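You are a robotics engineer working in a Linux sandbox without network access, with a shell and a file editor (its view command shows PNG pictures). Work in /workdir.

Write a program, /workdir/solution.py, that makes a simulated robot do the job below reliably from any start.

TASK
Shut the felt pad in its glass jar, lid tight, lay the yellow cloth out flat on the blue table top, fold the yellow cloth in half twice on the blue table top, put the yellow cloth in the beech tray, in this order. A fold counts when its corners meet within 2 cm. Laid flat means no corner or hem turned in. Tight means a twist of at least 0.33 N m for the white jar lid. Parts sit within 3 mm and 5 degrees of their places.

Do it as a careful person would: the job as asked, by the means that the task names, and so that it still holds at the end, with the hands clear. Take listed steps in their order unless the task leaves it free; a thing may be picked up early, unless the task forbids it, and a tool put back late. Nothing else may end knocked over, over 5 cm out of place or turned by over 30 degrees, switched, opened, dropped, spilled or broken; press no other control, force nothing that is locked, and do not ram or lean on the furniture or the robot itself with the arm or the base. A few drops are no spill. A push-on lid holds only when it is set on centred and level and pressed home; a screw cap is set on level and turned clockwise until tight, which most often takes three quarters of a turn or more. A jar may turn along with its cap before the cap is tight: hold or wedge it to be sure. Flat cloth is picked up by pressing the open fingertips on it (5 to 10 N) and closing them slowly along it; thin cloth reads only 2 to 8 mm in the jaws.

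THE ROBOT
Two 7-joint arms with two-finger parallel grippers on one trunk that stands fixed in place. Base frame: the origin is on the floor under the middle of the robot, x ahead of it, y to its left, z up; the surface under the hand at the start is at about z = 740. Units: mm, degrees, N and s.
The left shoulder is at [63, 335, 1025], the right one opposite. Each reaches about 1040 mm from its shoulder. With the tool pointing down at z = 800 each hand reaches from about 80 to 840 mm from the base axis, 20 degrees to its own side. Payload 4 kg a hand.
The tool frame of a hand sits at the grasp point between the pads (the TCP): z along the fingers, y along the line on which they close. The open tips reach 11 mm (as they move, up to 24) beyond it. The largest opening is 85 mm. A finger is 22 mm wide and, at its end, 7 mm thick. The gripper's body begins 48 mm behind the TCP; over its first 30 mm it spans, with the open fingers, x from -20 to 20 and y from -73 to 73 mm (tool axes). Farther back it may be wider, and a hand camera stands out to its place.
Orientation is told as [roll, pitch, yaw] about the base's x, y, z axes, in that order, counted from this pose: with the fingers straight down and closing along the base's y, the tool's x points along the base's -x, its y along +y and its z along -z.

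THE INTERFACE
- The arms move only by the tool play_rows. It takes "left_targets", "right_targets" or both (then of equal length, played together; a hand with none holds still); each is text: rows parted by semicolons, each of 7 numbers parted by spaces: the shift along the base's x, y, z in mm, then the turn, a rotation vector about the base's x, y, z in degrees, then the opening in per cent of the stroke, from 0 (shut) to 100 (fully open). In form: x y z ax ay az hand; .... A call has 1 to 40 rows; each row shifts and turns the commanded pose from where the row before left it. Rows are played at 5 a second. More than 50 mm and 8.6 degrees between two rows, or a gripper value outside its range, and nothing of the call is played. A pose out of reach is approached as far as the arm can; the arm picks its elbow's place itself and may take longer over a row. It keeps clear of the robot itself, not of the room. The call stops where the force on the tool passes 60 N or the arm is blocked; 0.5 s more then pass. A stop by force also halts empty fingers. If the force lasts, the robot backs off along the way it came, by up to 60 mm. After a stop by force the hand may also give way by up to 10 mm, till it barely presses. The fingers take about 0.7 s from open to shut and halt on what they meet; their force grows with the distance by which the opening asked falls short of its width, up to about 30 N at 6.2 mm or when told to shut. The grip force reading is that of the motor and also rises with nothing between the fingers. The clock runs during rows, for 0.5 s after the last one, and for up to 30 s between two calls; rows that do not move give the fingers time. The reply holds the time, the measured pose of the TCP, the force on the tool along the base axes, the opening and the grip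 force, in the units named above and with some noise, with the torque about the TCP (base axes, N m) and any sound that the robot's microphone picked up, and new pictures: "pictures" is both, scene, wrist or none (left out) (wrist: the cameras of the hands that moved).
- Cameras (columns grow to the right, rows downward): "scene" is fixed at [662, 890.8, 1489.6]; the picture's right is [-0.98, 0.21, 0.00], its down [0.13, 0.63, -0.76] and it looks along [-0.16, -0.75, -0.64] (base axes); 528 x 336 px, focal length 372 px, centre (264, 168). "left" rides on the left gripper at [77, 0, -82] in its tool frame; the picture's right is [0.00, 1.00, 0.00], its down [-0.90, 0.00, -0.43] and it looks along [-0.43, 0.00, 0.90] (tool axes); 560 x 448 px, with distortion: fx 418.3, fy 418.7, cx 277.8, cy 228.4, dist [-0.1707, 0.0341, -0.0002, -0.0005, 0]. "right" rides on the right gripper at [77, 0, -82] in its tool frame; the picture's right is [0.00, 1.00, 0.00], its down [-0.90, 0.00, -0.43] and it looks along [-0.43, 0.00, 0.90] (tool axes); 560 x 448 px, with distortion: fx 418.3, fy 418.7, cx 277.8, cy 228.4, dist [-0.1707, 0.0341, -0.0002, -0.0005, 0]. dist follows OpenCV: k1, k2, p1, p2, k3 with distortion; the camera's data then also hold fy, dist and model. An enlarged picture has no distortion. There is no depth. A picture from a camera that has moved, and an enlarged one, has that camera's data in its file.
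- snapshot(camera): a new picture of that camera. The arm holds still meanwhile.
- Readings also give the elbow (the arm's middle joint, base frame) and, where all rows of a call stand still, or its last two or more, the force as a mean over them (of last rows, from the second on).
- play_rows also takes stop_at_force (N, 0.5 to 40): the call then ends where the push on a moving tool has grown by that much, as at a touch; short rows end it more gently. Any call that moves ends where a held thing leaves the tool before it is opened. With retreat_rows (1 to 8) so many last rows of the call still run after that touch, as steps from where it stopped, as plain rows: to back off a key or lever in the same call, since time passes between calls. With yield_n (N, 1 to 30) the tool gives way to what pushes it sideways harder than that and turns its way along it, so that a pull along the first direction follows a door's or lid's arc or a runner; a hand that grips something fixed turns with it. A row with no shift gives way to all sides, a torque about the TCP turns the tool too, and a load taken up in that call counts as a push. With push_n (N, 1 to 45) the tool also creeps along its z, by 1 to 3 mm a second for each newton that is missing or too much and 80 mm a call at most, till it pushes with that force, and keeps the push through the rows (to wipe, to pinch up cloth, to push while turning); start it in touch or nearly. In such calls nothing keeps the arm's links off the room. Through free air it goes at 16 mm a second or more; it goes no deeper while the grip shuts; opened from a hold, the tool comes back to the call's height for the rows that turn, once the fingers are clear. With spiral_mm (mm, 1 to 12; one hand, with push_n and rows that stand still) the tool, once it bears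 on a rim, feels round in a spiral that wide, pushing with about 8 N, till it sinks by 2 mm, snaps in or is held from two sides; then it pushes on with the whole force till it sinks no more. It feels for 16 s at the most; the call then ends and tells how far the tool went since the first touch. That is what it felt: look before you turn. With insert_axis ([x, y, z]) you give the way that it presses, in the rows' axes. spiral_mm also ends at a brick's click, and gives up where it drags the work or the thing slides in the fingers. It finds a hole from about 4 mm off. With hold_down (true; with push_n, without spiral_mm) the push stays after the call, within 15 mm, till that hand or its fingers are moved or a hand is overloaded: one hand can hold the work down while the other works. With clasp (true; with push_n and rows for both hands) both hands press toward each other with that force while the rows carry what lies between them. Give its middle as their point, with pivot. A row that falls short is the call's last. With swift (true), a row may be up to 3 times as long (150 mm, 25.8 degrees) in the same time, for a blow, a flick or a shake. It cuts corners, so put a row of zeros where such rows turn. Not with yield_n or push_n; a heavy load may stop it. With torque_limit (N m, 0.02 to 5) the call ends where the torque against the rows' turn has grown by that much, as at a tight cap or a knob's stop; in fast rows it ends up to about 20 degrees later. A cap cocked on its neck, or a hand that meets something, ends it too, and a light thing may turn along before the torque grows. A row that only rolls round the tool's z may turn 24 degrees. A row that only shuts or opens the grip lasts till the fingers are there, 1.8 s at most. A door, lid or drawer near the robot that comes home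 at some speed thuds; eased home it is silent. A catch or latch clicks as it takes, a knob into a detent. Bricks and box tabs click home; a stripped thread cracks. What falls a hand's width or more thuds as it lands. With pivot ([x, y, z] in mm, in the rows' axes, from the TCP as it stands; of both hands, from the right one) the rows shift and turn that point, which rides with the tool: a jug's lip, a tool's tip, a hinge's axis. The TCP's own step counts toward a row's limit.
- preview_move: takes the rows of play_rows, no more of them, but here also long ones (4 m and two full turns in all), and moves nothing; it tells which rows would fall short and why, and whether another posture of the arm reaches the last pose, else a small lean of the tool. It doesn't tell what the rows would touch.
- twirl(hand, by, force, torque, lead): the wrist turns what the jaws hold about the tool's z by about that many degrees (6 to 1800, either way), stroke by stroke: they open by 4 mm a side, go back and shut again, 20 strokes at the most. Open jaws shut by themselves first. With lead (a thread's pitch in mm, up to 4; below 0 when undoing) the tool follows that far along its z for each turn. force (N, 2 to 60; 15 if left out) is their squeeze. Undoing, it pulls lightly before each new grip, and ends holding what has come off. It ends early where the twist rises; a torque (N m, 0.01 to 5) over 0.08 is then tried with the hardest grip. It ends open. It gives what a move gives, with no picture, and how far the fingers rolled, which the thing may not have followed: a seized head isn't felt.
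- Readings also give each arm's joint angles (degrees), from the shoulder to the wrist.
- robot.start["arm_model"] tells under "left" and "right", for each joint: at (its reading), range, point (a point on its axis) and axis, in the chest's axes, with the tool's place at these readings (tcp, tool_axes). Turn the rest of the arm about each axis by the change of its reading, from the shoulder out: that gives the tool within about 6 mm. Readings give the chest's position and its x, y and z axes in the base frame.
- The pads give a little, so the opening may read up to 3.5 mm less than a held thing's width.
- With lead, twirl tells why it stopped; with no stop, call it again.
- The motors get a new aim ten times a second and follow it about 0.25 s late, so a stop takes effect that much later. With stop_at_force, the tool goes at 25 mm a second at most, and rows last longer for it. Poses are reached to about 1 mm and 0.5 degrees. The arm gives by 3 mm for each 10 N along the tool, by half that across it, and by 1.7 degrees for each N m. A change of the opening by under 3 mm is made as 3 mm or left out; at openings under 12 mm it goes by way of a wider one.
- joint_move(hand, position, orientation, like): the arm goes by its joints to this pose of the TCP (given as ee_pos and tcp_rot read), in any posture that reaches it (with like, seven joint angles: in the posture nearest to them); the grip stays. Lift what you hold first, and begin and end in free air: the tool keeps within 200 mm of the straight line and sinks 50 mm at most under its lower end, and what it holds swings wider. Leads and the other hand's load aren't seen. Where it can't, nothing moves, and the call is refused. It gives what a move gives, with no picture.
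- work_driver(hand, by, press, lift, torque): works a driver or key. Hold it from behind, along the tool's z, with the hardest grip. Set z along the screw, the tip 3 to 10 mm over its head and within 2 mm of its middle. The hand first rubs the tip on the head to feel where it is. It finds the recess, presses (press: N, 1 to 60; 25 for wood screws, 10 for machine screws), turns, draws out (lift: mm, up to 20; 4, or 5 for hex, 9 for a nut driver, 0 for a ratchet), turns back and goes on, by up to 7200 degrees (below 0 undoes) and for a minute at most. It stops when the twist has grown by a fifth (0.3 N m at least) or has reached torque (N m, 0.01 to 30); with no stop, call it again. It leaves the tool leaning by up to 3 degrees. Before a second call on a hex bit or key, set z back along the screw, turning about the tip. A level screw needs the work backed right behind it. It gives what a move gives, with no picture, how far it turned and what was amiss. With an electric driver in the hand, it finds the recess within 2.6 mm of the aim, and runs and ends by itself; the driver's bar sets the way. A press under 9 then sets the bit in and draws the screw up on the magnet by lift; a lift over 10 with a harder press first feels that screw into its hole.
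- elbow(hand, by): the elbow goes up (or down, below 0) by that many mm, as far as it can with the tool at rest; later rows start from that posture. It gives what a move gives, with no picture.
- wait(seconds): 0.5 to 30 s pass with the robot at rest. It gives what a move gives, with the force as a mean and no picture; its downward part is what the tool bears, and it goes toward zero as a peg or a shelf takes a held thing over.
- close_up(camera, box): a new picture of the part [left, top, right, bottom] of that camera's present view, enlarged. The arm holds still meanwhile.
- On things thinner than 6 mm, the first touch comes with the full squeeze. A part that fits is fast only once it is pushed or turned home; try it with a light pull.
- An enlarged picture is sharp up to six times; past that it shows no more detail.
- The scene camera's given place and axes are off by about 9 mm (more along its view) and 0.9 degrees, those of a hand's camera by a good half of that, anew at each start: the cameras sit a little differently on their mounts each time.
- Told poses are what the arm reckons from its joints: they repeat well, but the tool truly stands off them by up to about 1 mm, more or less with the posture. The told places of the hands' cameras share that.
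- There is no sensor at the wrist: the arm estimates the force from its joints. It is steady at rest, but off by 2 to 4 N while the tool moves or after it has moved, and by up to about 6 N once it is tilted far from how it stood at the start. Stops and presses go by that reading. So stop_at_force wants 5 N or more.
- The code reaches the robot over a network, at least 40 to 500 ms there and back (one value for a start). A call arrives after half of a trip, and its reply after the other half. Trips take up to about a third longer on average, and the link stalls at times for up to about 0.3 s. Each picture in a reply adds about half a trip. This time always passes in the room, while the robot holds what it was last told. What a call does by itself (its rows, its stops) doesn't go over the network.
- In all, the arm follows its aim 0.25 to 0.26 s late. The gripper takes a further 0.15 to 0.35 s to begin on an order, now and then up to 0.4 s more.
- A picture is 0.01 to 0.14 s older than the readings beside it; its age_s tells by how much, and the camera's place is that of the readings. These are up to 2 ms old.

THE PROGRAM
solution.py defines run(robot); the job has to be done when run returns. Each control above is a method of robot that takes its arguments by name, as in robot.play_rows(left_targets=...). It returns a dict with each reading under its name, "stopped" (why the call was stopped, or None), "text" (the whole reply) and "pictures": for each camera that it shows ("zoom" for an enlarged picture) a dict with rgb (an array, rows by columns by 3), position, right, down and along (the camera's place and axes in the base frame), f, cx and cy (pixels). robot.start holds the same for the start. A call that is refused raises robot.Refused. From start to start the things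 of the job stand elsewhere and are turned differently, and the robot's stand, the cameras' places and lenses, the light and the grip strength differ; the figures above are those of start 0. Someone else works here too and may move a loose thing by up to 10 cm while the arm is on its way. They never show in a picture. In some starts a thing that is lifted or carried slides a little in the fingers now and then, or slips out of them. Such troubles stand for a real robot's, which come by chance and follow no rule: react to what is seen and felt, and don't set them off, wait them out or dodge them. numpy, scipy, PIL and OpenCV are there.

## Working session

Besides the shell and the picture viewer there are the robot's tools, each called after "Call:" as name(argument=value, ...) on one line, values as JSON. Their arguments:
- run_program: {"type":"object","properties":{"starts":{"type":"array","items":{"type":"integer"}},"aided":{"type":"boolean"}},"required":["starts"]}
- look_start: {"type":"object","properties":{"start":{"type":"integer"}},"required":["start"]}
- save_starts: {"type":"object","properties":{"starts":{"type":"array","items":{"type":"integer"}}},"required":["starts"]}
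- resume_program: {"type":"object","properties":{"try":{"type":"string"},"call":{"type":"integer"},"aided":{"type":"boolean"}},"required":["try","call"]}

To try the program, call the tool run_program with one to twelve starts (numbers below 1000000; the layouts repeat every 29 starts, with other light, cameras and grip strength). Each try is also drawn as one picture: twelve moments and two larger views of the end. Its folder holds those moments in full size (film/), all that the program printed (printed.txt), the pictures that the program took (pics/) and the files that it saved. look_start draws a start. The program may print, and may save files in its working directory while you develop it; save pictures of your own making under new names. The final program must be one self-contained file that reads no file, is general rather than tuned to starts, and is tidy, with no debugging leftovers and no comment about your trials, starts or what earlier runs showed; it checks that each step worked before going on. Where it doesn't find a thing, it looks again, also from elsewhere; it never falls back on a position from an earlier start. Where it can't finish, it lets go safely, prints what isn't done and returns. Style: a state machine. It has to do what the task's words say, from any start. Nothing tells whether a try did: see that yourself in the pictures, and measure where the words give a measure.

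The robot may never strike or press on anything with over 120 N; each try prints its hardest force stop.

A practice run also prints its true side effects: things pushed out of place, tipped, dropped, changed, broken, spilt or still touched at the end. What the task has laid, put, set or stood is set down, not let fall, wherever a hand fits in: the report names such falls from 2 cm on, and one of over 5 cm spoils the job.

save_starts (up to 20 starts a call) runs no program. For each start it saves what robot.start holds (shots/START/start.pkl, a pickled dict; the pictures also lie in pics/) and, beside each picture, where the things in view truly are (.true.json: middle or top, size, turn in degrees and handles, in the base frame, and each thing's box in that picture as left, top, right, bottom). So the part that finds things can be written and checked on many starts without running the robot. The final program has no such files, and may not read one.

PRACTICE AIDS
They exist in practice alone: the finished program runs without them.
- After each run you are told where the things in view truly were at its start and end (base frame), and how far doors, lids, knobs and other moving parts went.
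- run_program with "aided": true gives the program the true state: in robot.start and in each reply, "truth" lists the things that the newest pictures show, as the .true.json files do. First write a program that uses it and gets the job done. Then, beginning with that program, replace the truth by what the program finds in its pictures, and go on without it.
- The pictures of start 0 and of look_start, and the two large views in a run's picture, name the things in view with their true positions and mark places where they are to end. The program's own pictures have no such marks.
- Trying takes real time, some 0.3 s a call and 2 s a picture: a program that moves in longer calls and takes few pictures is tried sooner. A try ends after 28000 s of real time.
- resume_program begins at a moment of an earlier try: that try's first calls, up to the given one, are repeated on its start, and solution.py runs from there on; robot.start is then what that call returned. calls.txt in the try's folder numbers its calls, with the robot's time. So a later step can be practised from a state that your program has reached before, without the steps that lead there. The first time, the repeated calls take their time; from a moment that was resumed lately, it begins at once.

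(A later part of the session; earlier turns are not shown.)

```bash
        if pictures != "none":
            ways = {side: way + [Step(rows=3)] for side, way in ways.items()}
        for _ in range(3):
            stopped = self.arms.play(ways, pictures=pictures)
            if not stopped:
                return
            if "left the tool" not in stopped:
                break
            side = next(iter(ways))
            gaps = [norm(step.pose.p - self.arms.pose(side).p) for step in ways[side] if step.pose]
            ways = {side: way[int(np.argmin(gaps)):] for side, way in ways.items()}
        raise Trouble(stopped)

    def release(self, plan, turn):
        """Opens the fingers on the top with the inner one still, so that the outer one strokes the hem out."""
        arms, holds = self.arms, plan.carry.holds
        arms.play({side: [Step(rows=4)] for side in holds}, push_n=4.0, insert_axis=[0.0, 0.0, -1.0])
        shrunk = tip_length(0.0) - tip_length(PINCH)
        arms.play({side: [Step(arms.pose(side).shifted(at(-turned(hold.closing, turn) * PINCH / 2, 0.0) + shrunk * arms.pose(side).axes[:, 2]),
                               PINCH, rows=6, ramp=True), Step(rows=2)] for side, hold in holds.items()},
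                  push_n=4.0, insert_axis=[0.0, 0.0, -1.0])
        arms.play({side: [Step(arms.pose(side).raised(90.0), speed=150.0)] for side in holds})

    def stretch(self, plan):
        """Moves the hands apart till the cloth is taut between them; returns the way down for that span."""
        carry, lay, arms = plan.carry, plan.lay, self.arms
        height = lay.floor + lay.tail + 70.0
        wide = replace(carry, spread=lay.span / carry.span)
        out = np.diff([carry.points(plan.hub)["left"], wide.points(plan.hub)["left"]], axis=0)[0]
        leans = wide.poses(wide.points(plan.hub), height)
        self.follow([{side: leans[side].shifted(at(out * k, 0.0)) for side, k in zip(SIDES, (-1, 1))}], 200.0)
        arms.play({side: [Step(leans[side], speed=20.0)] for side in SIDES}, stop_at_force=5.0)
        tips = [arms.pose(side).p + arms.pose(side).axes @ carry.holds[side].tip for side in SIDES]
        carry.spread = (norm(tips[0] - tips[1]) - 4.0) / carry.span
        runs = (carry.run(replace(plan.lane, start=plan.lane.start + shift, edge=plan.lane.edge + shift), lay)
                for shift in np.outer([0.0, 1.0, -1.0], unit(out) * (lay.span - carry.span * carry.spread) / 2))
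        run = next(filter(None, runs), None)
        if run is None:
            raise Trouble("the cloth can't be laid at this span")
        return run

    def lay_down(self, plan, corners):
        """Takes the cloth up and lays it out along the plan's lane."""
        self.pinch(plan, corners, exact=False)
        self.follow(plan.lift, 220.0)
        run = plan.run
        if plan.lay.span > plan.carry.span > 0.0:
            run = self.stretch(plan)
        self.follow(run[:1], 180.0)
        self.arms.call("wait", seconds=0.8)
        self.follow(run[1:-1], 160.0)
        self.follow(run[-1:], 60.0)
        self.release(plan, plan.carry.turn)
        self.trail, self.expected = plan.lane.way, plan.lane.edge + plan.lane.way * plan.lay.length / 2

    def spread_out(self, outline):
        """One round of opening the cloth up. After rounds that gained nothing, it is shaken up by one tip."""
        table, zone, plans = self.cell.table(), self.zone(), []
        self.shares.append(outline.share)
        stuck = len(self.shares) > 3 and max(self.shares[-3:]) < min(self.shares[-4] + 0.04, 0.8)
        choices = [(worth + self.chance.uniform(0.0, 0.3), corners, slack)
                   for worth, corners, slack in spreading_choices(outline, table, self.trail)]
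        for worth, corners, slack in sorted([] if stuck else choices, key=lambda choice: -choice[0])[:14]:
            if plans and (len(plans) > 2 or worth < max(plan[0] for plan in plans)):
                break
            apart = norm(corners[0].point - corners[1].point)
            whole = apart > CLOTH[1] - 28.0 and not slack
            length = CLOTH.sum() - min(CLOTH, key=lambda side: abs(side - apart)) if whole else CLOTH[0]
            for span in (370.0, 290.0) if slack else (0.0,):
                lay = Lay(zone, length, min(max(apart, span) + 70.0 * (not whole), 390.0), span=span, fussy=0.3 if slack else 1.0)
                plan = plan_lay(table, zone, outline, corners, lay)
                if plan:
                    plans.append((worth - plan.cost / 130.0, plan, corners))
                    break
        if not plans:
            self.shares.clear()
            return self.drag(outline, self.chance.permutation(outline.tips()))
        self.lay_down(*max(plans, key=lambda plan: plan[0])[1:])

    def drag(self, outline, tips):
        """Lifts the cloth with one hand by the first of these tips that can be had, and lays it along the front."""
        table, zone = self.cell.table(), self.zone()
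        front = Patch(zone.point(0.0, -50.0), zone.u, zone.half - [0.0, 50.0])
        for index in tips:
            corners = [tip_corner(outline, index)]
            plan = table.margin(corners[0].point) > -25.0 and plan_lay(table, zone, outline, corners, Lay(front, CLOTH[0], 200.0, fussy=0.2))
            if plan:
                return self.lay_down(plan, corners)
        raise Trouble("no part of the cloth can be pinched")

    def fold(self, outline, sides, look_ahead):
        """Lays the cloth out the other side up and takes the held edge back to the trailing one, which is looked at
        on the way. The held hem thus lands the same side up as it lay. Tells whether there was a way to do it."""
        cell, found = self.cell, plan_fold(self.cell.table(), self.zone(), outline, sides, look_ahead)
        if found is None:
            return False
        plan, corners = found
        carry, lane, lay = plan.carry, plan.lane, plan.lay
        self.pinch(plan, corners, exact=True)
        self.follow(plan.lift, 220.0)
        edge_middle = np.mean([corner.point for corner in corners], axis=0)
        own = {side: min(corners, key=lambda corner: norm(corner.point - hold.point)) for side, hold in carry.holds.items()}
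        aims = {side: lane.edge + turned(corner.point - edge_middle, carry.turn) for side, corner in own.items()}
        for _ in range(3):
            self.follow(plan.run[:1], 180.0)
            self.arms.call("wait", seconds=0.8)
            self.follow(plan.run[1:-1], 150.0, pictures="wrist")
            seen = {side: self.trailing_corner(side, aims[side], lane) for side in SIDES}
            if not self.holds_all(carry.holds) or all(xy is not None for xy in seen.values()) and abs(
                    norm(seen["left"] - seen["right"]) - lay.width) < 14.0:
                break
        if any(xy is None for xy in seen.values()):
            seen = aims
        skew = wrap(bearing(seen["left"] - seen["right"]) - bearing(aims["left"] - aims["right"]))
        carry.turn += skew
        points = {side: seen[side] + turned(hold.point - own[side].point, carry.turn) + turned(hold.closing, carry.turn) * 7.0
                  for side, hold in carry.holds.items()}
        landing = carry.poses(points, lay.floor + 7.0, touching=True)
        if landing is None:
            raise Trouble("the fold's end is out of reach")
        self.follow([{side: pose.shifted(at(lane.way * 22.0, 26.0)) for side, pose in landing.items()}], 140.0)
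        self.follow([landing], 60.0)
        self.release(plan, carry.turn)
        self.size, self.trail = (lay.width, lay.length / 2), None
        self.expected = (seen["left"] + seen["right"]) / 2 + lane.way * lay.length / 4
        self.way = turned(lane.way, skew)
        return True

    def trailing_corner(self, side, aim, lane):
        """Where the corner of the cloth's trailing edge lies that should be at the aim; None if it does not show."""
        view = self.cell.view(side)
        seen = Outline.find(view, self.cell.top)
        if seen is None:
            return None
        xy = seen.corner(-lane.way, left_of(lane.way) * np.sign((aim - lane.edge) @ left_of(lane.way)))
        shown = view.sample(~view.hidden, Patch(xy, lane.way, np.full(2, 6.0)).corners[None], TOP).min() > 0.9
        return xy if shown and norm(xy - aim) < 100.0 else None

    def stow(self, outline):
        """Takes the folded cloth by the middle of its open edge and lays it in the tray."""
        cell, corners = self.cell, outline.corners()
        lengths, plans = sides_of(corners), []
        inside = replace(cell.tray, half=np.full(2, TRAY_HALF.min() - 12.0))
        for k in range(4):
            ends = side_corners(corners, k)
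            edge = [replace(ends[0], point=(ends[0].point + ends[1].point) / 2, inset=0.0)]
            lay = Lay(inside, lengths[k - 1], lengths[k], floor=TRAY_FLOOR, fussy=2.0)
            plan = plan_lay(cell.table(), self.zone(), outline, edge, lay)
            if plan:
                plans.append((plan.cost - 100.0 * (ends[0].inward @ self.way), plan, edge))
        if not plans:
            raise Trouble("the folded cloth can't be taken to the tray")
        self.lay_down(*min(plans, key=lambda plan: plan[0])[1:])
E
python - <<'E'
s=open('/workdir/src/d_plan.py').read()
s=s.replace('''        plans.append(plan_lay(table, zone, outline, side_corners(corners, k), lay, next_pinch if look_ahead else None))
    return min(filter(None, plans), key=lambda plan: plan.cost, default=None)''','''        ends = side_corners(corners, k)
        plans.append((plan_lay(table, zone, outline, ends, lay, next_pinch if look_ahead else None), ends))
    return min((found for found in plans if found[0]), key=lambda found: found[0].cost, default=None)''')
s=s.replace('opposite one, or None."""','opposite one, with that side\'s\n    corners; or None."""')
open('/workdir/src/d_plan.py','w').write(s)
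E
cat > src/h_job.py <<'E'


# ---------------------------------------------------------------- the job

class Job:
    """The state machine. Each state does one step, checks it, and names the next state."""

    TRIES = {"begin": 3, "search": 8, "calibrate": 4, "stand_jar": 8, "free_things": 4, "pad": 8, "lid": 8, "tighten": 5,
             "park": 4, "flatten": 30, "first_fold": 8, "second_fold": 8, "stow": 6}

    def __init__(self, robot):
        self.cell = Cell(robot)
        self.cloth = ClothWork(self.cell)
        self.jar = None
        self.calibrated = []
        self.to_do = ["the pad is not in the jar", "the lid is not tight", "the cloth has not lain flat",
                      "the cloth is not folded twice", "the cloth is not in the tray"]

    def run(self):
        state, tries = "begin", dict.fromkeys(self.TRIES, 0)
        while state and tries[state] < self.TRIES[state]:
            tries[state] += 1
            try:
                state = getattr(self, state)()
            except Trouble as trouble:
                print(f"{state}: {trouble}")
                self.make_safe()
                state = self.after_trouble(state)
        self.make_safe()
        print("Not done: " + "; ".join(self.to_do) if self.to_do else "The job is done.")

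    def make_safe(self):
        try:
            self.cell.let_go()
        except Trouble as trouble:
            print(f"letting go: {trouble}")

    def after_trouble(self, state):
        if state in ("calibrate", "stand_jar", "free_things", "pad", "lid", "tighten", "park"):
            return "search"
        return state

    def done(self, text):
        if text in self.to_do:
            self.to_do.remove(text)

    def begin(self):
        for side in SIDES:
            self.cell.arms.swing(side, rest_pose(side))
        self.cell.arms.reply = dict(self.cell.arms.reply, pictures=None)
        self.cell.find_top()
        return "search"

    def search(self):
        cell = self.cell
        shut = SHUT_JAR in cell.places
        if not cell.search((SHUT_JAR,) if shut else (JAR, PAD, LID)):
            raise Trouble("not all the things show")
        self.jar = self.jar or JarWork(cell)
        if shut:
            return "tighten" if "the lid is not tight" in self.to_do else "park"
        return "calibrate" if not self.calibrated else "stand_jar"

    def calibrate(self):
        side = OTHER[self.jar.hand] if self.calibrated else self.jar.hand
        self.cell.calibrate(side, known=bool(self.calibrated))
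        self.calibrated.append(side)
        return "pad" if len(self.calibrated) == 2 else "stand_jar"

    def stand_jar(self):
        if not self.jar.stand_jar(JAR):
            return "free_things"
        return "pad" if len(self.calibrated) == 2 else "calibrate"

    def free_things(self):
        outline = self.cloth.look()
        self.cloth.shove(outline)
        return "search"

    def pad(self):
        if not self.jar.pad_is_in():
            if not self.jar.fetch(PAD):
                return "free_things"
            self.jar.put_pad_in()
            return "pad"
        self.done("the pad is not in the jar")
        del self.cell.places[PAD]
        return "lid"

    def lid(self):
        if not self.jar.fetch(LID):
            return "free_things"
        self.jar.screw_lid_on()
        return "tighten"

    def tighten(self):
        if not self.jar.stand_jar(SHUT_JAR):
            return "free_things"
        if not self.jar.tighten():
            return "tighten"
        self.done("the lid is not tight")
        return "park"

    def park(self):
        return "flatten" if self.jar.park() else "free_things"

    def flatten(self):
        outline = self.cloth.look()
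        if is_flat(outline) and self.cell.top.margin(outline.points) > 0.0:
            self.done("the cloth has not lain flat")
            if self.cloth.fold(outline, range(4), look_ahead=True):
                return "second_fold"
        self.cloth.spread_out(outline)
        return "flatten"

    def second_fold(self):
        outline = self.cloth.look()
        if fold_miss(outline, *self.cloth.size) > 40.0 or not self.cloth.fold(outline, (1, 3), look_ahead=False):
            return "flatten"
        return "stow"

    def stow(self):
        outline = self.cloth.look()
        if fold_miss(outline, *self.cloth.size) > 40.0:
            return "flatten"
        self.done("the cloth is not folded twice")
        self.cloth.stow(outline)
        self.cloth.look()
        self.done("the cloth is not in the tray")
        return None


def run(robot):
    Job(robot).run()
E
python - <<'E'
s=open('/workdir/src/g_cloth.py').read()
s=s.replace('''    def fold(self, outline''','''    def shove(self, outline):
        """Takes the tip of the heap that lies nearest to the small things over to the heap's far side."""
        cell = self.cell
        things = np.array(list(cell.places.values()))
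        table, zone = cell.table(), self.zone()
        back = Patch(zone.point(zone.half[0] - 120.0, 60.0), zone.u, np.array([120.0, zone.half[1] - 60.0]))
        for index in sorted(outline.tips(), key=lambda i: cdist(outline.points[i:i + 1], things).min()):
            corners = [tip_corner(outline, index)]
            plan = plan_lay(table, zone, outline, corners, Lay(back, 200.0, 150.0, fussy=0.2))
            if plan:
                return self.lay_down(plan, corners)
        raise Trouble("the cloth can't be got out of the way")

    def fold(self, outline''')
open('/workdir/src/g_cloth.py','w').write(s)
E
cat > src/dev.py <<'E'


# ================================================================ dev only
import os, time, json, pickle, sys, traceback
LOG = open('log.txt', 'w')
START = int(os.path.basename(os.getcwd()).split('start')[-1]) if 'start' in os.path.basename(os.getcwd()) else -1
np.set_printoptions(precision=1, suppress=True, linewidth=200)
def log(*a): print(*a, file=LOG, flush=True)
class Enough(BaseException): pass
class Spy:
    def __init__(s, robot):
        s._r = robot; s.start = robot.start; s.Refused = robot.Refused; s.n = 0; s.truth = {}; s.t0 = time.time(); s.clock = 0
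        s._see(robot.start)
    def _see(s, r):
        for x in r.get('truth') or []: s.truth[x['name']] = x
    def __getattr__(s, name):
        def f(**k):
            s.n += 1
            who = '<'.join([fr.name for fr in traceback.extract_stack()[::-1] if fr.name not in ('f', 'w', 'call', 'play', 'go', '<listcomp>', '<dictcomp>')][:2])
            opt = {a: b for a, b in k.items() if not a.endswith('_targets') and (a, b) != ('pictures', 'none') and a != 'insert_axis'}
            try: r = getattr(s._r, name)(**k)
            except s.Refused as e:
                log(f'[{s.n}] {name} {who} {opt} REFUSED {e}'); s.n -= 1; raise
            s._see(r); s.clock = r.get('clock') or s.clock
            hands = [h for h in SIDES if h + '_targets' in k or k.get('hand') == h]
            n = max([k[h + '_targets'].count(';') + 1 for h in SIDES if h + '_targets' in k], default=0)
            o = f"[{s.n}] {r.get('clock')}s {name if name != 'play_rows' else str(n) + 'r'} {who} {opt if opt and name != 'joint_move' else ''}"
            if 'left_ee_pos' in r:
                for h in hands:
                    P = read_pose(r, h)
                    o += f" |{h[0]} {P.p} h{P.heading:.0f} l{P.lean.round().astype(int)} F{np.array(r[h+'_contact_force'])} Mz{r[h+'_moment'][2]} gap {r[h+'_finger_gap']}/{r[h+'_grasp_force']:.0f}"
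            extra = [l for l in r['text'].split('\n') if l.strip() and not l.startswith(('left_', 'right_', 'clock', 'chest', 'taken')) and 'joints allow' not in l]
            if extra and name not in ('snapshot', 'close_up'): o += '\n      ! ' + ' | '.join(extra)[:260]
            log(o)
            return r
        return f
SPY = None; REC = []; JOB = None
LIMIT = float(os.environ.get('LIMIT', 0)) or None
def tcloth():
    c = SPY.truth.get('yellow cloth')
    if not c: return None
    q = np.array(c['own_corners']); d = cdist(q, q)
    return f"open {c['lies_open']} top {c['top_z']} q {q.astype(int).tolist()} sides {[int(d[i, (i + 1) % 4]) for i in range(4)]} diag {int(d[0, 2])},{int(d[1, 3])}"
def tthing(n):
    t = SPY.truth.get(n)
    return t and f"{n[-3:]} {t['centre']} yaw {t['yaw']} tilt {t['tilt']}"
NAMES = {'jar': 'glass jar', 'pad': 'felt pad', 'lid': 'white jar lid', 'shut jar': 'white jar lid'}
def hook(owner, name, after=None, before=None):
    f = owner[name] if isinstance(owner, dict) else getattr(owner, name)
    def w(*a, **k):
        if before: before(*a, **k)
        r = f(*a, **k)
        if after: after(r, *a, **k)
        return r
    if isinstance(owner, dict): owner[name] = w
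    else: setattr(owner, name, w)
def rec(kind, **k):
    REC.append(dict(kind=kind, n=SPY.n, clock=SPY.clock, truth=dict(SPY.truth), **k)); pickle.dump(REC, open('rec.pkl', 'wb'))
def err(disc, xy):
    t = SPY.truth.get(NAMES[disc.name]); return t and (xy - np.array(t['centre'][:2]))
LAST = {}
def _view(r, cell, cam): LAST['view'] = dict(picture=r.picture, mount=cell.mounts[cam].copy(), cast=np.array(cell.casts[cam]), cam=cam)
def _look(o, cloth):
    c = o.corners(); T = cloth.cell.top
    log(f'  LOOK share {o.share:.3f} whole {o.whole} flat {is_flat(o)} sides {sides_of(c).round()} miss {cloth.size and round(fold_miss(o, *cloth.size))} TRUE', tcloth())
    rec('look', points=o.points, view=LAST['view'], top=(T.centre, T.u, T.half), trail=cloth.trail, size=cloth.size)
def _pinch(cloth, p, corners, exact):
    T = cloth.cell.top
    log('  PLAN', f"fold {p.lay.fold} span {p.carry.span:.0f}->{p.lay.span} cost {p.cost:.0f} turn {p.carry.turn:.0f} way {wrap(bearing(p.lane.way)-bearing(T.u)):.0f} edge {T.local(p.lane.edge).astype(int)}",
        ' '.join(f"{s[0]}{T.local(h.point).astype(int)} cl{wrap(bearing(h.closing)-bearing(T.u)):.0f} tilt{norm(h.lean):.0f}" for s, h in p.carry.holds.items()))
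    rec('plan', holds={s: (h.point, h.closing) for s, h in p.carry.holds.items()}, corners=[(c.point, c.along, c.inward, c.angle) for c in corners], edge=p.lane.edge, way=p.lane.way, fold=p.lay.fold, span=p.lay.span, cost=p.cost, turn=p.carry.turn)
def _state(name):
    def before(job):
        log(f'STATE {name} n={SPY.n} t={SPY.clock} real={time.time() - SPY.t0:.0f}')
        if STOP(name, SPY.clock): raise Enough()
    return before
STOP = lambda name, clock: clock > 1500
for _n in Job.TRIES:
    if hasattr(Job, _n): hook(Job, _n, before=_state(_n))
hook(Cell, 'view', _view)
hook(Cell, 'search', lambda r, c, discs: log('  SEARCH', r, 'top', c.top.centre, f'{bearing(c.top.u):.1f}', c.top.half, 'tray', c.tray and (c.tray.centre, round(bearing(c.tray.u))), (SPY.truth.get('beech tray') or {}).get('centre'), (SPY.truth.get('beech tray') or {}).get('yaw'), {d.name: err(d, xy) for d, xy in c.places.items()}))
hook(Cell, 'spot', lambda r, c, d, *a: log(f'  SPOT {d.name} gone {r:.1f} err', err(d, c.places[d]), *[tthing(n) for n in ('glass jar', 'white jar lid') if d is SHUT_JAR]))
hook(Cell, 'calibrate', lambda r, c, side, known: log('  CAL', side, c.mounts[side][:3], np.array2string(c.mounts[side][3:], precision=2), 'err', err(JAR, c.places[JAR])))
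hook(ClothWork, 'look', _look)
hook(ClothWork, 'pinch', before=_pinch, after=lambda r, c, p, corners, exact: exact and log('  CORNERS', [x.point for x in corners], tcloth()))
hook(ClothWork, 'trailing_corner', lambda r, c, side, aim, lane: (log('  TRAIL', side, r, 'aim', aim, tcloth()), rec('trail', view=LAST['view'], seen=r, aim=aim, way=lane.way)))
_print = print
def print(*a, **k):
    _print(*a, **k)
    if 'file' not in k: _print('PRINT', *a, file=LOG, flush=True)
_run = run
def main(robot): _run(robot)
def run(robot):
    global SPY
    SPY = Spy(robot)
    try: main(SPY)
    except Enough: log('ENOUGH')
    except Exception: log(traceback.format_exc()); print('EXC')
    log('END', SPY.clock, f'real {time.time() - SPY.t0:.0f}')
E
cat > tools/b.sh <<'E'
#!/bin/bash
# build: b.sh [extra files...]
cd /workdir/src; cat [a-h]_*.py "$@" > ../solution.py; cd ..; python -m py_compile solution.py && python -m pyflakes solution.py 2>/dev/null | grep -v "imported but\|redefinition" | head; wc -l solution.py; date
E
tools/b.sh dev.py
```

```text
1807 solution.py
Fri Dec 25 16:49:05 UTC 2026
```

```bash
cd /workdir; ls; ls src tools; wc -l src/*.py solution.py; cat tools/b.sh
```

```text
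__pycache__
exp.py
lib0.py
lib1.py
out
pics
runs
shots
solution.py
src
start0
tools
src:
a_base.py
b_view.py
c_shape.py
d_plan.py
dev.py
e_cell.py
exp1.py
exp2.py
exp3.py
explib.py
f_jar.py
g_cloth.py
h_job.py

tools:
b.sh
col.py
fails.py
feas.py
lay.py
layouts.json
lg.sh
looks.py
mont.py
pinches.py
side.py
tab.py
v0.py
   379 src/a_base.py
   137 src/b_view.py
   110 src/c_shape.py
   243 src/d_plan.py
    99 src/dev.py
   166 src/e_cell.py
   105 src/exp1.py
    98 src/exp2.py
    32 src/exp3.py
    32 src/explib.py
   259 src/f_jar.py
   280 src/g_cloth.py
   134 src/h_job.py
  1807 solution.py
  3881 total
#!/bin/bash
# build: b.sh [extra files...]
cd /workdir/src; cat [a-h]_*.py "$@" > ../solution.py; cd ..; python -m py_compile solution.py && python -m pyflakes solution.py 2>/dev/null | grep -v "imported but\|redefinition" | head; wc -l solution.py; date
```

```bash
cd /workdir; cat src/a_base.py
```

```text
"""Shut the pad in its jar, lay the cloth flat, fold it twice and put it in the tray."""
import heapq
import itertools
from dataclasses import dataclass, field, replace
from functools import cached_property, lru_cache

import cv2
import numpy as np
from scipy import ndimage
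from scipy.optimize import least_squares
from scipy.spatial.distance import cdist
from scipy.spatial.transform import Rotation

SIDES = ("left", "right")
OTHER = {"left": "right", "right": "left"}
SHOULDER = {"left": np.array([63.0, 335.0, 1025.0]), "right": np.array([63.0, -335.0, 1025.0])}
UPPER_ARM, FOREARM, WRIST = 420.8, 314.3, 309.5
STROKE = 85.0
TOP = 740.0
TRAVEL = TOP + 150.0
CAMERA = np.array([77.0, 0.0, -82.0])
UP = np.array([0.0, 0.0, 1.0])
BLUE_TINTS = np.array([-0.28, -0.38])
TRAY_RIM, TRAY_FLOOR, TRAY_HALF = TOP + 35.0, TOP + 6.0, np.array([130.0, 125.0])
CLOTH = np.array([376.0, 347.0])

# Balls (x, y, z, radius) in the tool frame that enclose a hand and its camera.
HAND = np.array([[0, 0, 8, 16], [0, 45, -55, 28], [0, -45, -55, 28], [0, 0, -125, 42], [-38, 0, -105, 24],
                 [80, 0, -100, 24], [55, 22, -155, 30], [55, -22, -155, 30], [0, 0, -220, 46],
                 [0, 0, -WRIST, 52]], float)
RADII = np.concatenate([HAND[:, 3], np.full(8, 50.0)])
STAND = (165.0, 900.0)  # the front and the top of the plate that the arms stand on


class Trouble(Exception):
    """A step did not work; the state machine decides how to go on."""


# ---------------------------------------------------------------- geometry

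def norm(v):
    return float(np.linalg.norm(v))


def unit(v):
    return np.asarray(v, float) / max(norm(v), 1e-9)


def wrap(angle):
    return (angle + 180.0) % 360.0 - 180.0


def bearing(v):
    return float(np.degrees(np.arctan2(v[1], v[0])))


def ray(angle):
    return np.array([np.cos(np.radians(angle)), np.sin(np.radians(angle))])


def left_of(v):
    return np.array([-v[1], v[0]])


def turned(v, angle):
    c, s = ray(angle)
    return c * np.asarray(v) + s * left_of(v)


def at(xy, z):
    return np.array([xy[0], xy[1], z], float)


def tip_length(gap):
    """How far the fingertips stand beyond the TCP at this opening."""
    return float(np.interp(gap, [0, 25, 40, 58, 72, 85], [24, 23.4, 22, 19, 15.5, 11]))


def leaning(lean):
    return cv2.Rodrigues(np.radians([lean[1], -lean[0], 0.0]))[0]


@lru_cache(maxsize=50000)
def tool_axes(heading, *lean):
    c, s = ray(heading)
    return leaning(lean) @ np.array([[c, s, 0.0], [s, -c, 0.0], [0.0, 0.0, -1.0]])


@dataclass
class Pose:
    """TCP place, bearing of the camera side, the way (degrees) that the fingers lean from straight down,
    and how much the pose is disliked where there is a choice."""
    p: np.ndarray
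    heading: float
    lean: np.ndarray = (0.0, 0.0)
    cost: float = 0.0

    def __post_init__(self):
        self.p, self.lean = np.array(self.p, float), np.array(self.lean, float)

    @property
    def axes(self):
        return tool_axes(float(self.heading), *self.lean.tolist())

    @staticmethod
    def of(p, axes):
        z = axes[:, 2]
        lean = np.degrees(np.arctan2(norm(z[:2]), -z[2])) * unit(z[:2])
        return Pose(p, bearing((leaning(lean).T @ axes)[:, 0]), lean)

    def shifted(self, d):
        return replace(self, p=self.p + d)

    def raised(self, dz):
        return self.shifted(UP * dz)

    def carrying(self, local):
        """The pose that puts this point of the tool, and not the TCP, at the place."""
        return self.shifted(-self.axes @ local)


def read_pose(reply, side):
    turn = Rotation.from_euler("xyz", reply[side + "_tcp_rot"], degrees=True).as_matrix()
    return Pose.of(reply[side + "_ee_pos"], turn @ np.diag([-1.0, 1.0, -1.0]))


def azimuth(side, p):
    return bearing(np.asarray(p)[:2] - SHOULDER[side][:2])


def turn_about(a, b, axis):
    return np.degrees(np.arctan2((np.cross(a, b) * axis).sum(-1), (a * b).sum(-1)))


def units(vectors):
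    return vectors / np.maximum(np.linalg.norm(vectors, axis=-1, keepdims=True), 1e-9)


def postures(side, poses):
    """For each pose, with the elbow up: whether the arm reaches it, its joint angles, and balls that enclose it."""
    p, axes = np.array([pose.p for pose in poses]), np.array([pose.axes for pose in poses])
    span = p - WRIST * axes[:, :, 2] - SHOULDER[side]
    d = np.linalg.norm(span, axis=1, keepdims=True)
    along = np.clip((UPPER_ARM ** 2 - FOREARM ** 2 + d * d) / (2 * d), 0.0, UPPER_ARM)
    upper = span / d * along + units(UP - span * span[:, 2:] / d ** 2) * np.sqrt(UPPER_ARM ** 2 - along ** 2)
    fore = units(span - upper)
    hinge = units(np.cross(UP, span))
    bend = units(np.cross(fore, axes[:, :, 2]))
    bend[(bend * hinge).sum(1) < -0.3] *= -1.0
    mirror = 1.0 if side == "left" else -1.0
    joints = np.column_stack([
        -mirror * np.degrees(np.arctan2(span[:, 1], span[:, 0])), turn_about(UP, upper, hinge), np.zeros(len(p)),
        turn_about(upper, fore, hinge), mirror * turn_about(hinge, bend, fore), turn_about(fore, axes[:, :, 2], bend),
        mirror * turn_about(-bend, axes[:, :, 1], axes[:, :, 2])])
    reached = (d[:, 0] > 255.0) & (d[:, 0] < 722.0) & (np.abs(joints[:, [0, 5, 6]]) < [125.0, 110.0, 160.0]).all(1)
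    links = [SHOULDER[side] + upper * part for part in (0.4, 0.6, 0.8, 1.0)]
    links += [SHOULDER[side] + upper + (span - upper) * part for part in (0.2, 0.4, 0.6, 0.8)]
    centres = np.concatenate([p[:, None] + np.einsum("nij,kj->nki", axes, HAND[:, :3]), np.stack(links, 1)], 1)
    return reached, joints, centres


def arm_gaps(left, right, tips=True):
    """The gap between the two arms, for each pairing of their sets of balls; with or without the fingertips."""
    apart = cdist(left.reshape(-1, 3), right.reshape(-1, 3)).reshape(len(left), len(RADII), len(right), len(RADII))
    skip = 0 if tips else 1
    return (apart - RADII[:, None, None] - RADII)[:, skip:, :, skip:].min(axis=(1, 3))


@dataclass
class Patch:
    """A level rectangle with the axes u and v."""
    centre: np.ndarray
    u: np.ndarray
    half: np.ndarray

    @property
    def v(self):
        return left_of(self.u)

    def point(self, u, v):
        return self.centre + u * self.u + v * self.v

    @property
    def corners(self):
        return np.array([self.point(*self.half * signs) for signs in ((-1, -1), (1, -1), (1, 1), (-1, 1))])

    def local(self, xy):
        return (np.asarray(xy, float)[..., :2] - self.centre) @ np.array([self.u, self.v]).T

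    def margin(self, xy):
        """How far inside of the edges the outermost of these points lies."""
        return float((self.half - np.abs(self.local(xy))).min())

    def grid(self, step, border=0.0):
        """Places all over it, in columns along u and rows along v."""
        u, v = np.meshgrid(*(np.arange(-size, size + 1e-6, step) for size in self.half + border))
        return self.centre + u[..., None] * self.u + v[..., None] * self.v

    @staticmethod
    def around(points):
        """The smallest one round the points, with u along its longer side."""
        centre, size, angle = cv2.minAreaRect(np.asarray(points, np.float32))
        return Patch(np.array(centre), ray(angle + 90.0 * (size[0] < size[1])), np.array([max(size), min(size)]) / 2)


@dataclass
class Table(Patch):
    """The blue top: u runs along it to the right, v away from the robot, where a wall stands behind it.
    What the hands have to keep off is given as upright cylinders: x, y, top, radius."""
    things: np.ndarray = field(default_factory=lambda: np.zeros((0, 4)))

    @staticmethod
    def around(points):
        top = Patch.around(points)
        return Table(top.centre, top.u if top.v @ top.centre > 0 else -top.u, top.half)

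    def room(self, centres, radii):
        """For each set of balls, its distance from the nearest of the things."""
        if not len(self.things):
            return np.full(len(centres), np.inf)
        beside = cdist(centres.reshape(-1, 3)[:, :2], self.things[:, :2]).reshape(*centres.shape[:2], -1) - self.things[:, 3]
        above = centres[:, :, 2:] - self.things[:, 2]
        return (np.hypot(np.maximum(beside, 0.0), np.maximum(above, 0.0)) - radii[:, None]).min(axis=(1, 2))

    def possible(self, side, poses, gap=0.0):
        """Those of the poses that the arm reaches without touching anything, the cheapest first, and the balls for each."""
        if not poses:
            return [], []
        reached, _, balls = postures(side, poses)
        off_wall = (self.local(balls)[:, :, 1] + RADII).max(1) < self.half[1] + 6.0
        off_top = (balls[:, 1:, 2] - RADII[1:]).min(1) > TOP + 2.0
        off_stand = (np.maximum(balls[:, :, 0] - STAND[0], balls[:, :, 2] - STAND[1]) > RADII).all(1)
        kept = np.flatnonzero(reached & off_wall & off_top & off_stand)
        if not len(kept):
            return [], []
        fingers = np.array([[0.0, k * (gap / 2 + out), tip_length(gap) - back] for k in (-1, 1) for out, back in ((2, 9), (10, 36))])
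        centres = np.array([poses[i].p + fingers @ poses[i].axes.T for i in kept])
        room = self.room(np.concatenate([centres, balls[kept, 1:len(HAND)]], 1),
                         np.concatenate([[10.0, 15.0, 10.0, 15.0], HAND[1:, 3]]))
        found = [(replace(poses[i], cost=poses[i].cost + max(0.0, 20.0 - free)), i) for i, free in zip(kept, room) if free > 1.0]
        found.sort(key=lambda item: item[0].cost)
        return [pose for pose, _ in found], balls[[i for _, i in found]]

    def first(self, side, poses, gap=0.0):
        """The cheapest possible one of the poses, or None."""
        return next(iter(self.possible(side, list(poses), gap)[0]), None)

    def clear(self, pose):
        """The pose taken up and back to where the hand can travel and turn."""
        back = max(0.0, self.local(pose.p)[1] - self.half[1] + 150.0)
        return pose.shifted(at(-back * self.v, max(0.0, TRAVEL - pose.p[2])))

    def choose(self, offers, gap=0.0, apart=12.0):
        """Of the poses on offer for one or both hands, the cheapest possible that keep the arms apart; or None."""
        found = {side: self.possible(side, poses, gap) for side, poses in offers.items()}
        if not all(poses for poses, _ in found.values()):
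            return None
        if len(found) == 1:
            return {side: poses[0] for side, (poses, _) in found.items()}
        (left, left_balls), (right, right_balls) = ((found[side][0][:24], found[side][1][:24]) for side in SIDES)
        gaps = arm_gaps(left_balls, right_balls)
        cost = np.add.outer([pose.cost for pose in left], [pose.cost for pose in right])
        cost = cost + 0.6 * np.clip(apart + 15.0 - gaps, 0.0, None) + 1e6 * (gaps < apart)
        i, j = np.unravel_index(cost.argmin(), cost.shape)
        return None if cost[i, j] >= 1e6 else {"left": left[i], "right": right[j]}


# ---------------------------------------------------------------- motion

@dataclass
class Step:
    """A straight stretch of a hand's way. No pose: stand still. No gap: keep the grip."""
    pose: Pose = None
    gap: float = None
    speed: float = 230.0
    rows: int = 1
    ramp: bool = False


class Arms:
    """Plays ways of one or both hands as rows, and keeps the newest readings."""

    def __init__(self, robot):
        self.robot = robot
        self.reply = robot.start
        self.asked = {side: STROKE for side in SIDES}

    def pose(self, side):
        return read_pose(self.reply, side)

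    def gap(self, side):
        return self.reply[side + "_finger_gap"]

    def force(self, side):
        return np.array(self.reply[side + "_contact_force"], float)

    def call(self, control, **arguments):
        try:
            reply = getattr(self.robot, control)(**arguments)
        except self.robot.Refused as refusal:
            raise Trouble(f"{control} was refused: {refusal}")
        if "left_ee_pos" in reply:
            self.reply = reply
        return reply

    def play(self, ways, pictures="none", **options):
        """Plays lists of steps, side by side; returns why the robot stopped early, or None."""
        now = {side: self.pose(side) for side in ways}
        spin = {side: self._spin(side) for side in ways}
        rows = {side: [] for side in ways}
        for steps in itertools.zip_longest(*ways.values(), fillvalue=Step()):
            plans = {}
            for side, step in zip(ways, steps):
                goal = step.pose or now[side]
                goal_spin = wrap(goal.heading - azimuth(side, goal.p)) if step.pose else spin[side]
                swing = wrap(azimuth(side, goal.p) - azimuth(side, now[side].p)) + goal_spin - spin[side]
                turn = np.hypot(swing, norm(goal.lean - now[side].lean))
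                count = max(step.rows, norm(goal.p - now[side].p) / (step.speed / 5), turn / 7.6)
                plans[side] = (step, goal, swing, int(np.ceil(count - 1e-6)))
                spin[side] = goal_spin
            count = max(plan[3] for plan in plans.values())
            for side, (step, goal, swing, _) in plans.items():
                rows[side] += self._rows(side, now[side], goal, swing, step, count)
                now[side] = goal
        total = len(next(iter(rows.values())))
        for first in range(0, total, 40):
            texts = {side + "_targets": "; ".join(" ".join(f"{x:.3f}" for x in row) for row in rows[side][first:first + 40])
                     for side in ways}
            reply = self.call("play_rows", pictures=pictures if first + 40 >= total else "none", **texts, **options)
            if reply["stopped"]:
                return reply["stopped"]
        return None

    def _spin(self, side):
        """The hand's heading from its arm's azimuth, counted on the side that the last joint stands on."""
        pose = self.pose(side)
        joint = self.reply[side + "_joint angles"][6] * (-1.0 if side == "left" else 1.0)
        return joint + wrap(pose.heading - azimuth(side, pose.p) - joint)

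    def _rows(self, side, start, goal, swing, step, count):
        before, after = self.asked[side], self.asked[side] if step.gap is None else step.gap
        self.asked[side] = after
        rows, axes = [], start.axes
        for part in np.arange(1, count + 1) / count:
            tool = Pose(goal.p, start.heading + swing * part, start.lean + (goal.lean - start.lean) * part).axes
            gap = before + (after - before) * part if step.ramp else after
            rows.append([*(goal.p - start.p) / count, *Rotation.from_matrix(tool @ axes.T).as_rotvec(degrees=True),
                         np.clip(100.0 * gap / STROKE, 0.0, 100.0)])
            axes = tool
        return rows

    def go(self, ways, tolerance=6.0, **options):
        """Plays the ways through free air and makes sure that the hands got to their ends."""
        stopped = self.play(ways, **options)
        goals = {side: [step for step in way if step.pose][-1:] for side, way in ways.items()}
        goals = {side: way for side, way in goals.items() if way}
        if not stopped and self._miss(goals) > tolerance:
            stopped = self.play(goals, **options)
        if stopped or self._miss(goals) > tolerance:
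            raise Trouble(stopped or "a hand fell short of its aim")

    def _miss(self, goals):
        misses = [max(norm(way[0].pose.p - self.pose(side).p),
                      np.degrees(Rotation.from_matrix(way[0].pose.axes @ self.pose(side).axes.T).magnitude()))
                  for side, way in goals.items()]
        return max(misses, default=0.0)

    def swing(self, side, pose):
        """Goes to a pose in free air by the joints, ending with the elbow up."""
        angles = Rotation.from_matrix(pose.axes @ np.diag([-1.0, 1.0, -1.0])).as_euler("xyz", degrees=True)
        self.call("joint_move", hand=side, position=pose.p.round(1).tolist(), orientation=angles.round(2).tolist(),
                  like=postures(side, [pose])[1][0].round(1).tolist())


def rest_pose(side):
    """Where an arm waits, out to its own side."""
    way = 25.0 if side == "left" else -25.0
    return Pose(at(SHOULDER[side][:2] + 390.0 * ray(way), 1060.0), way)
```

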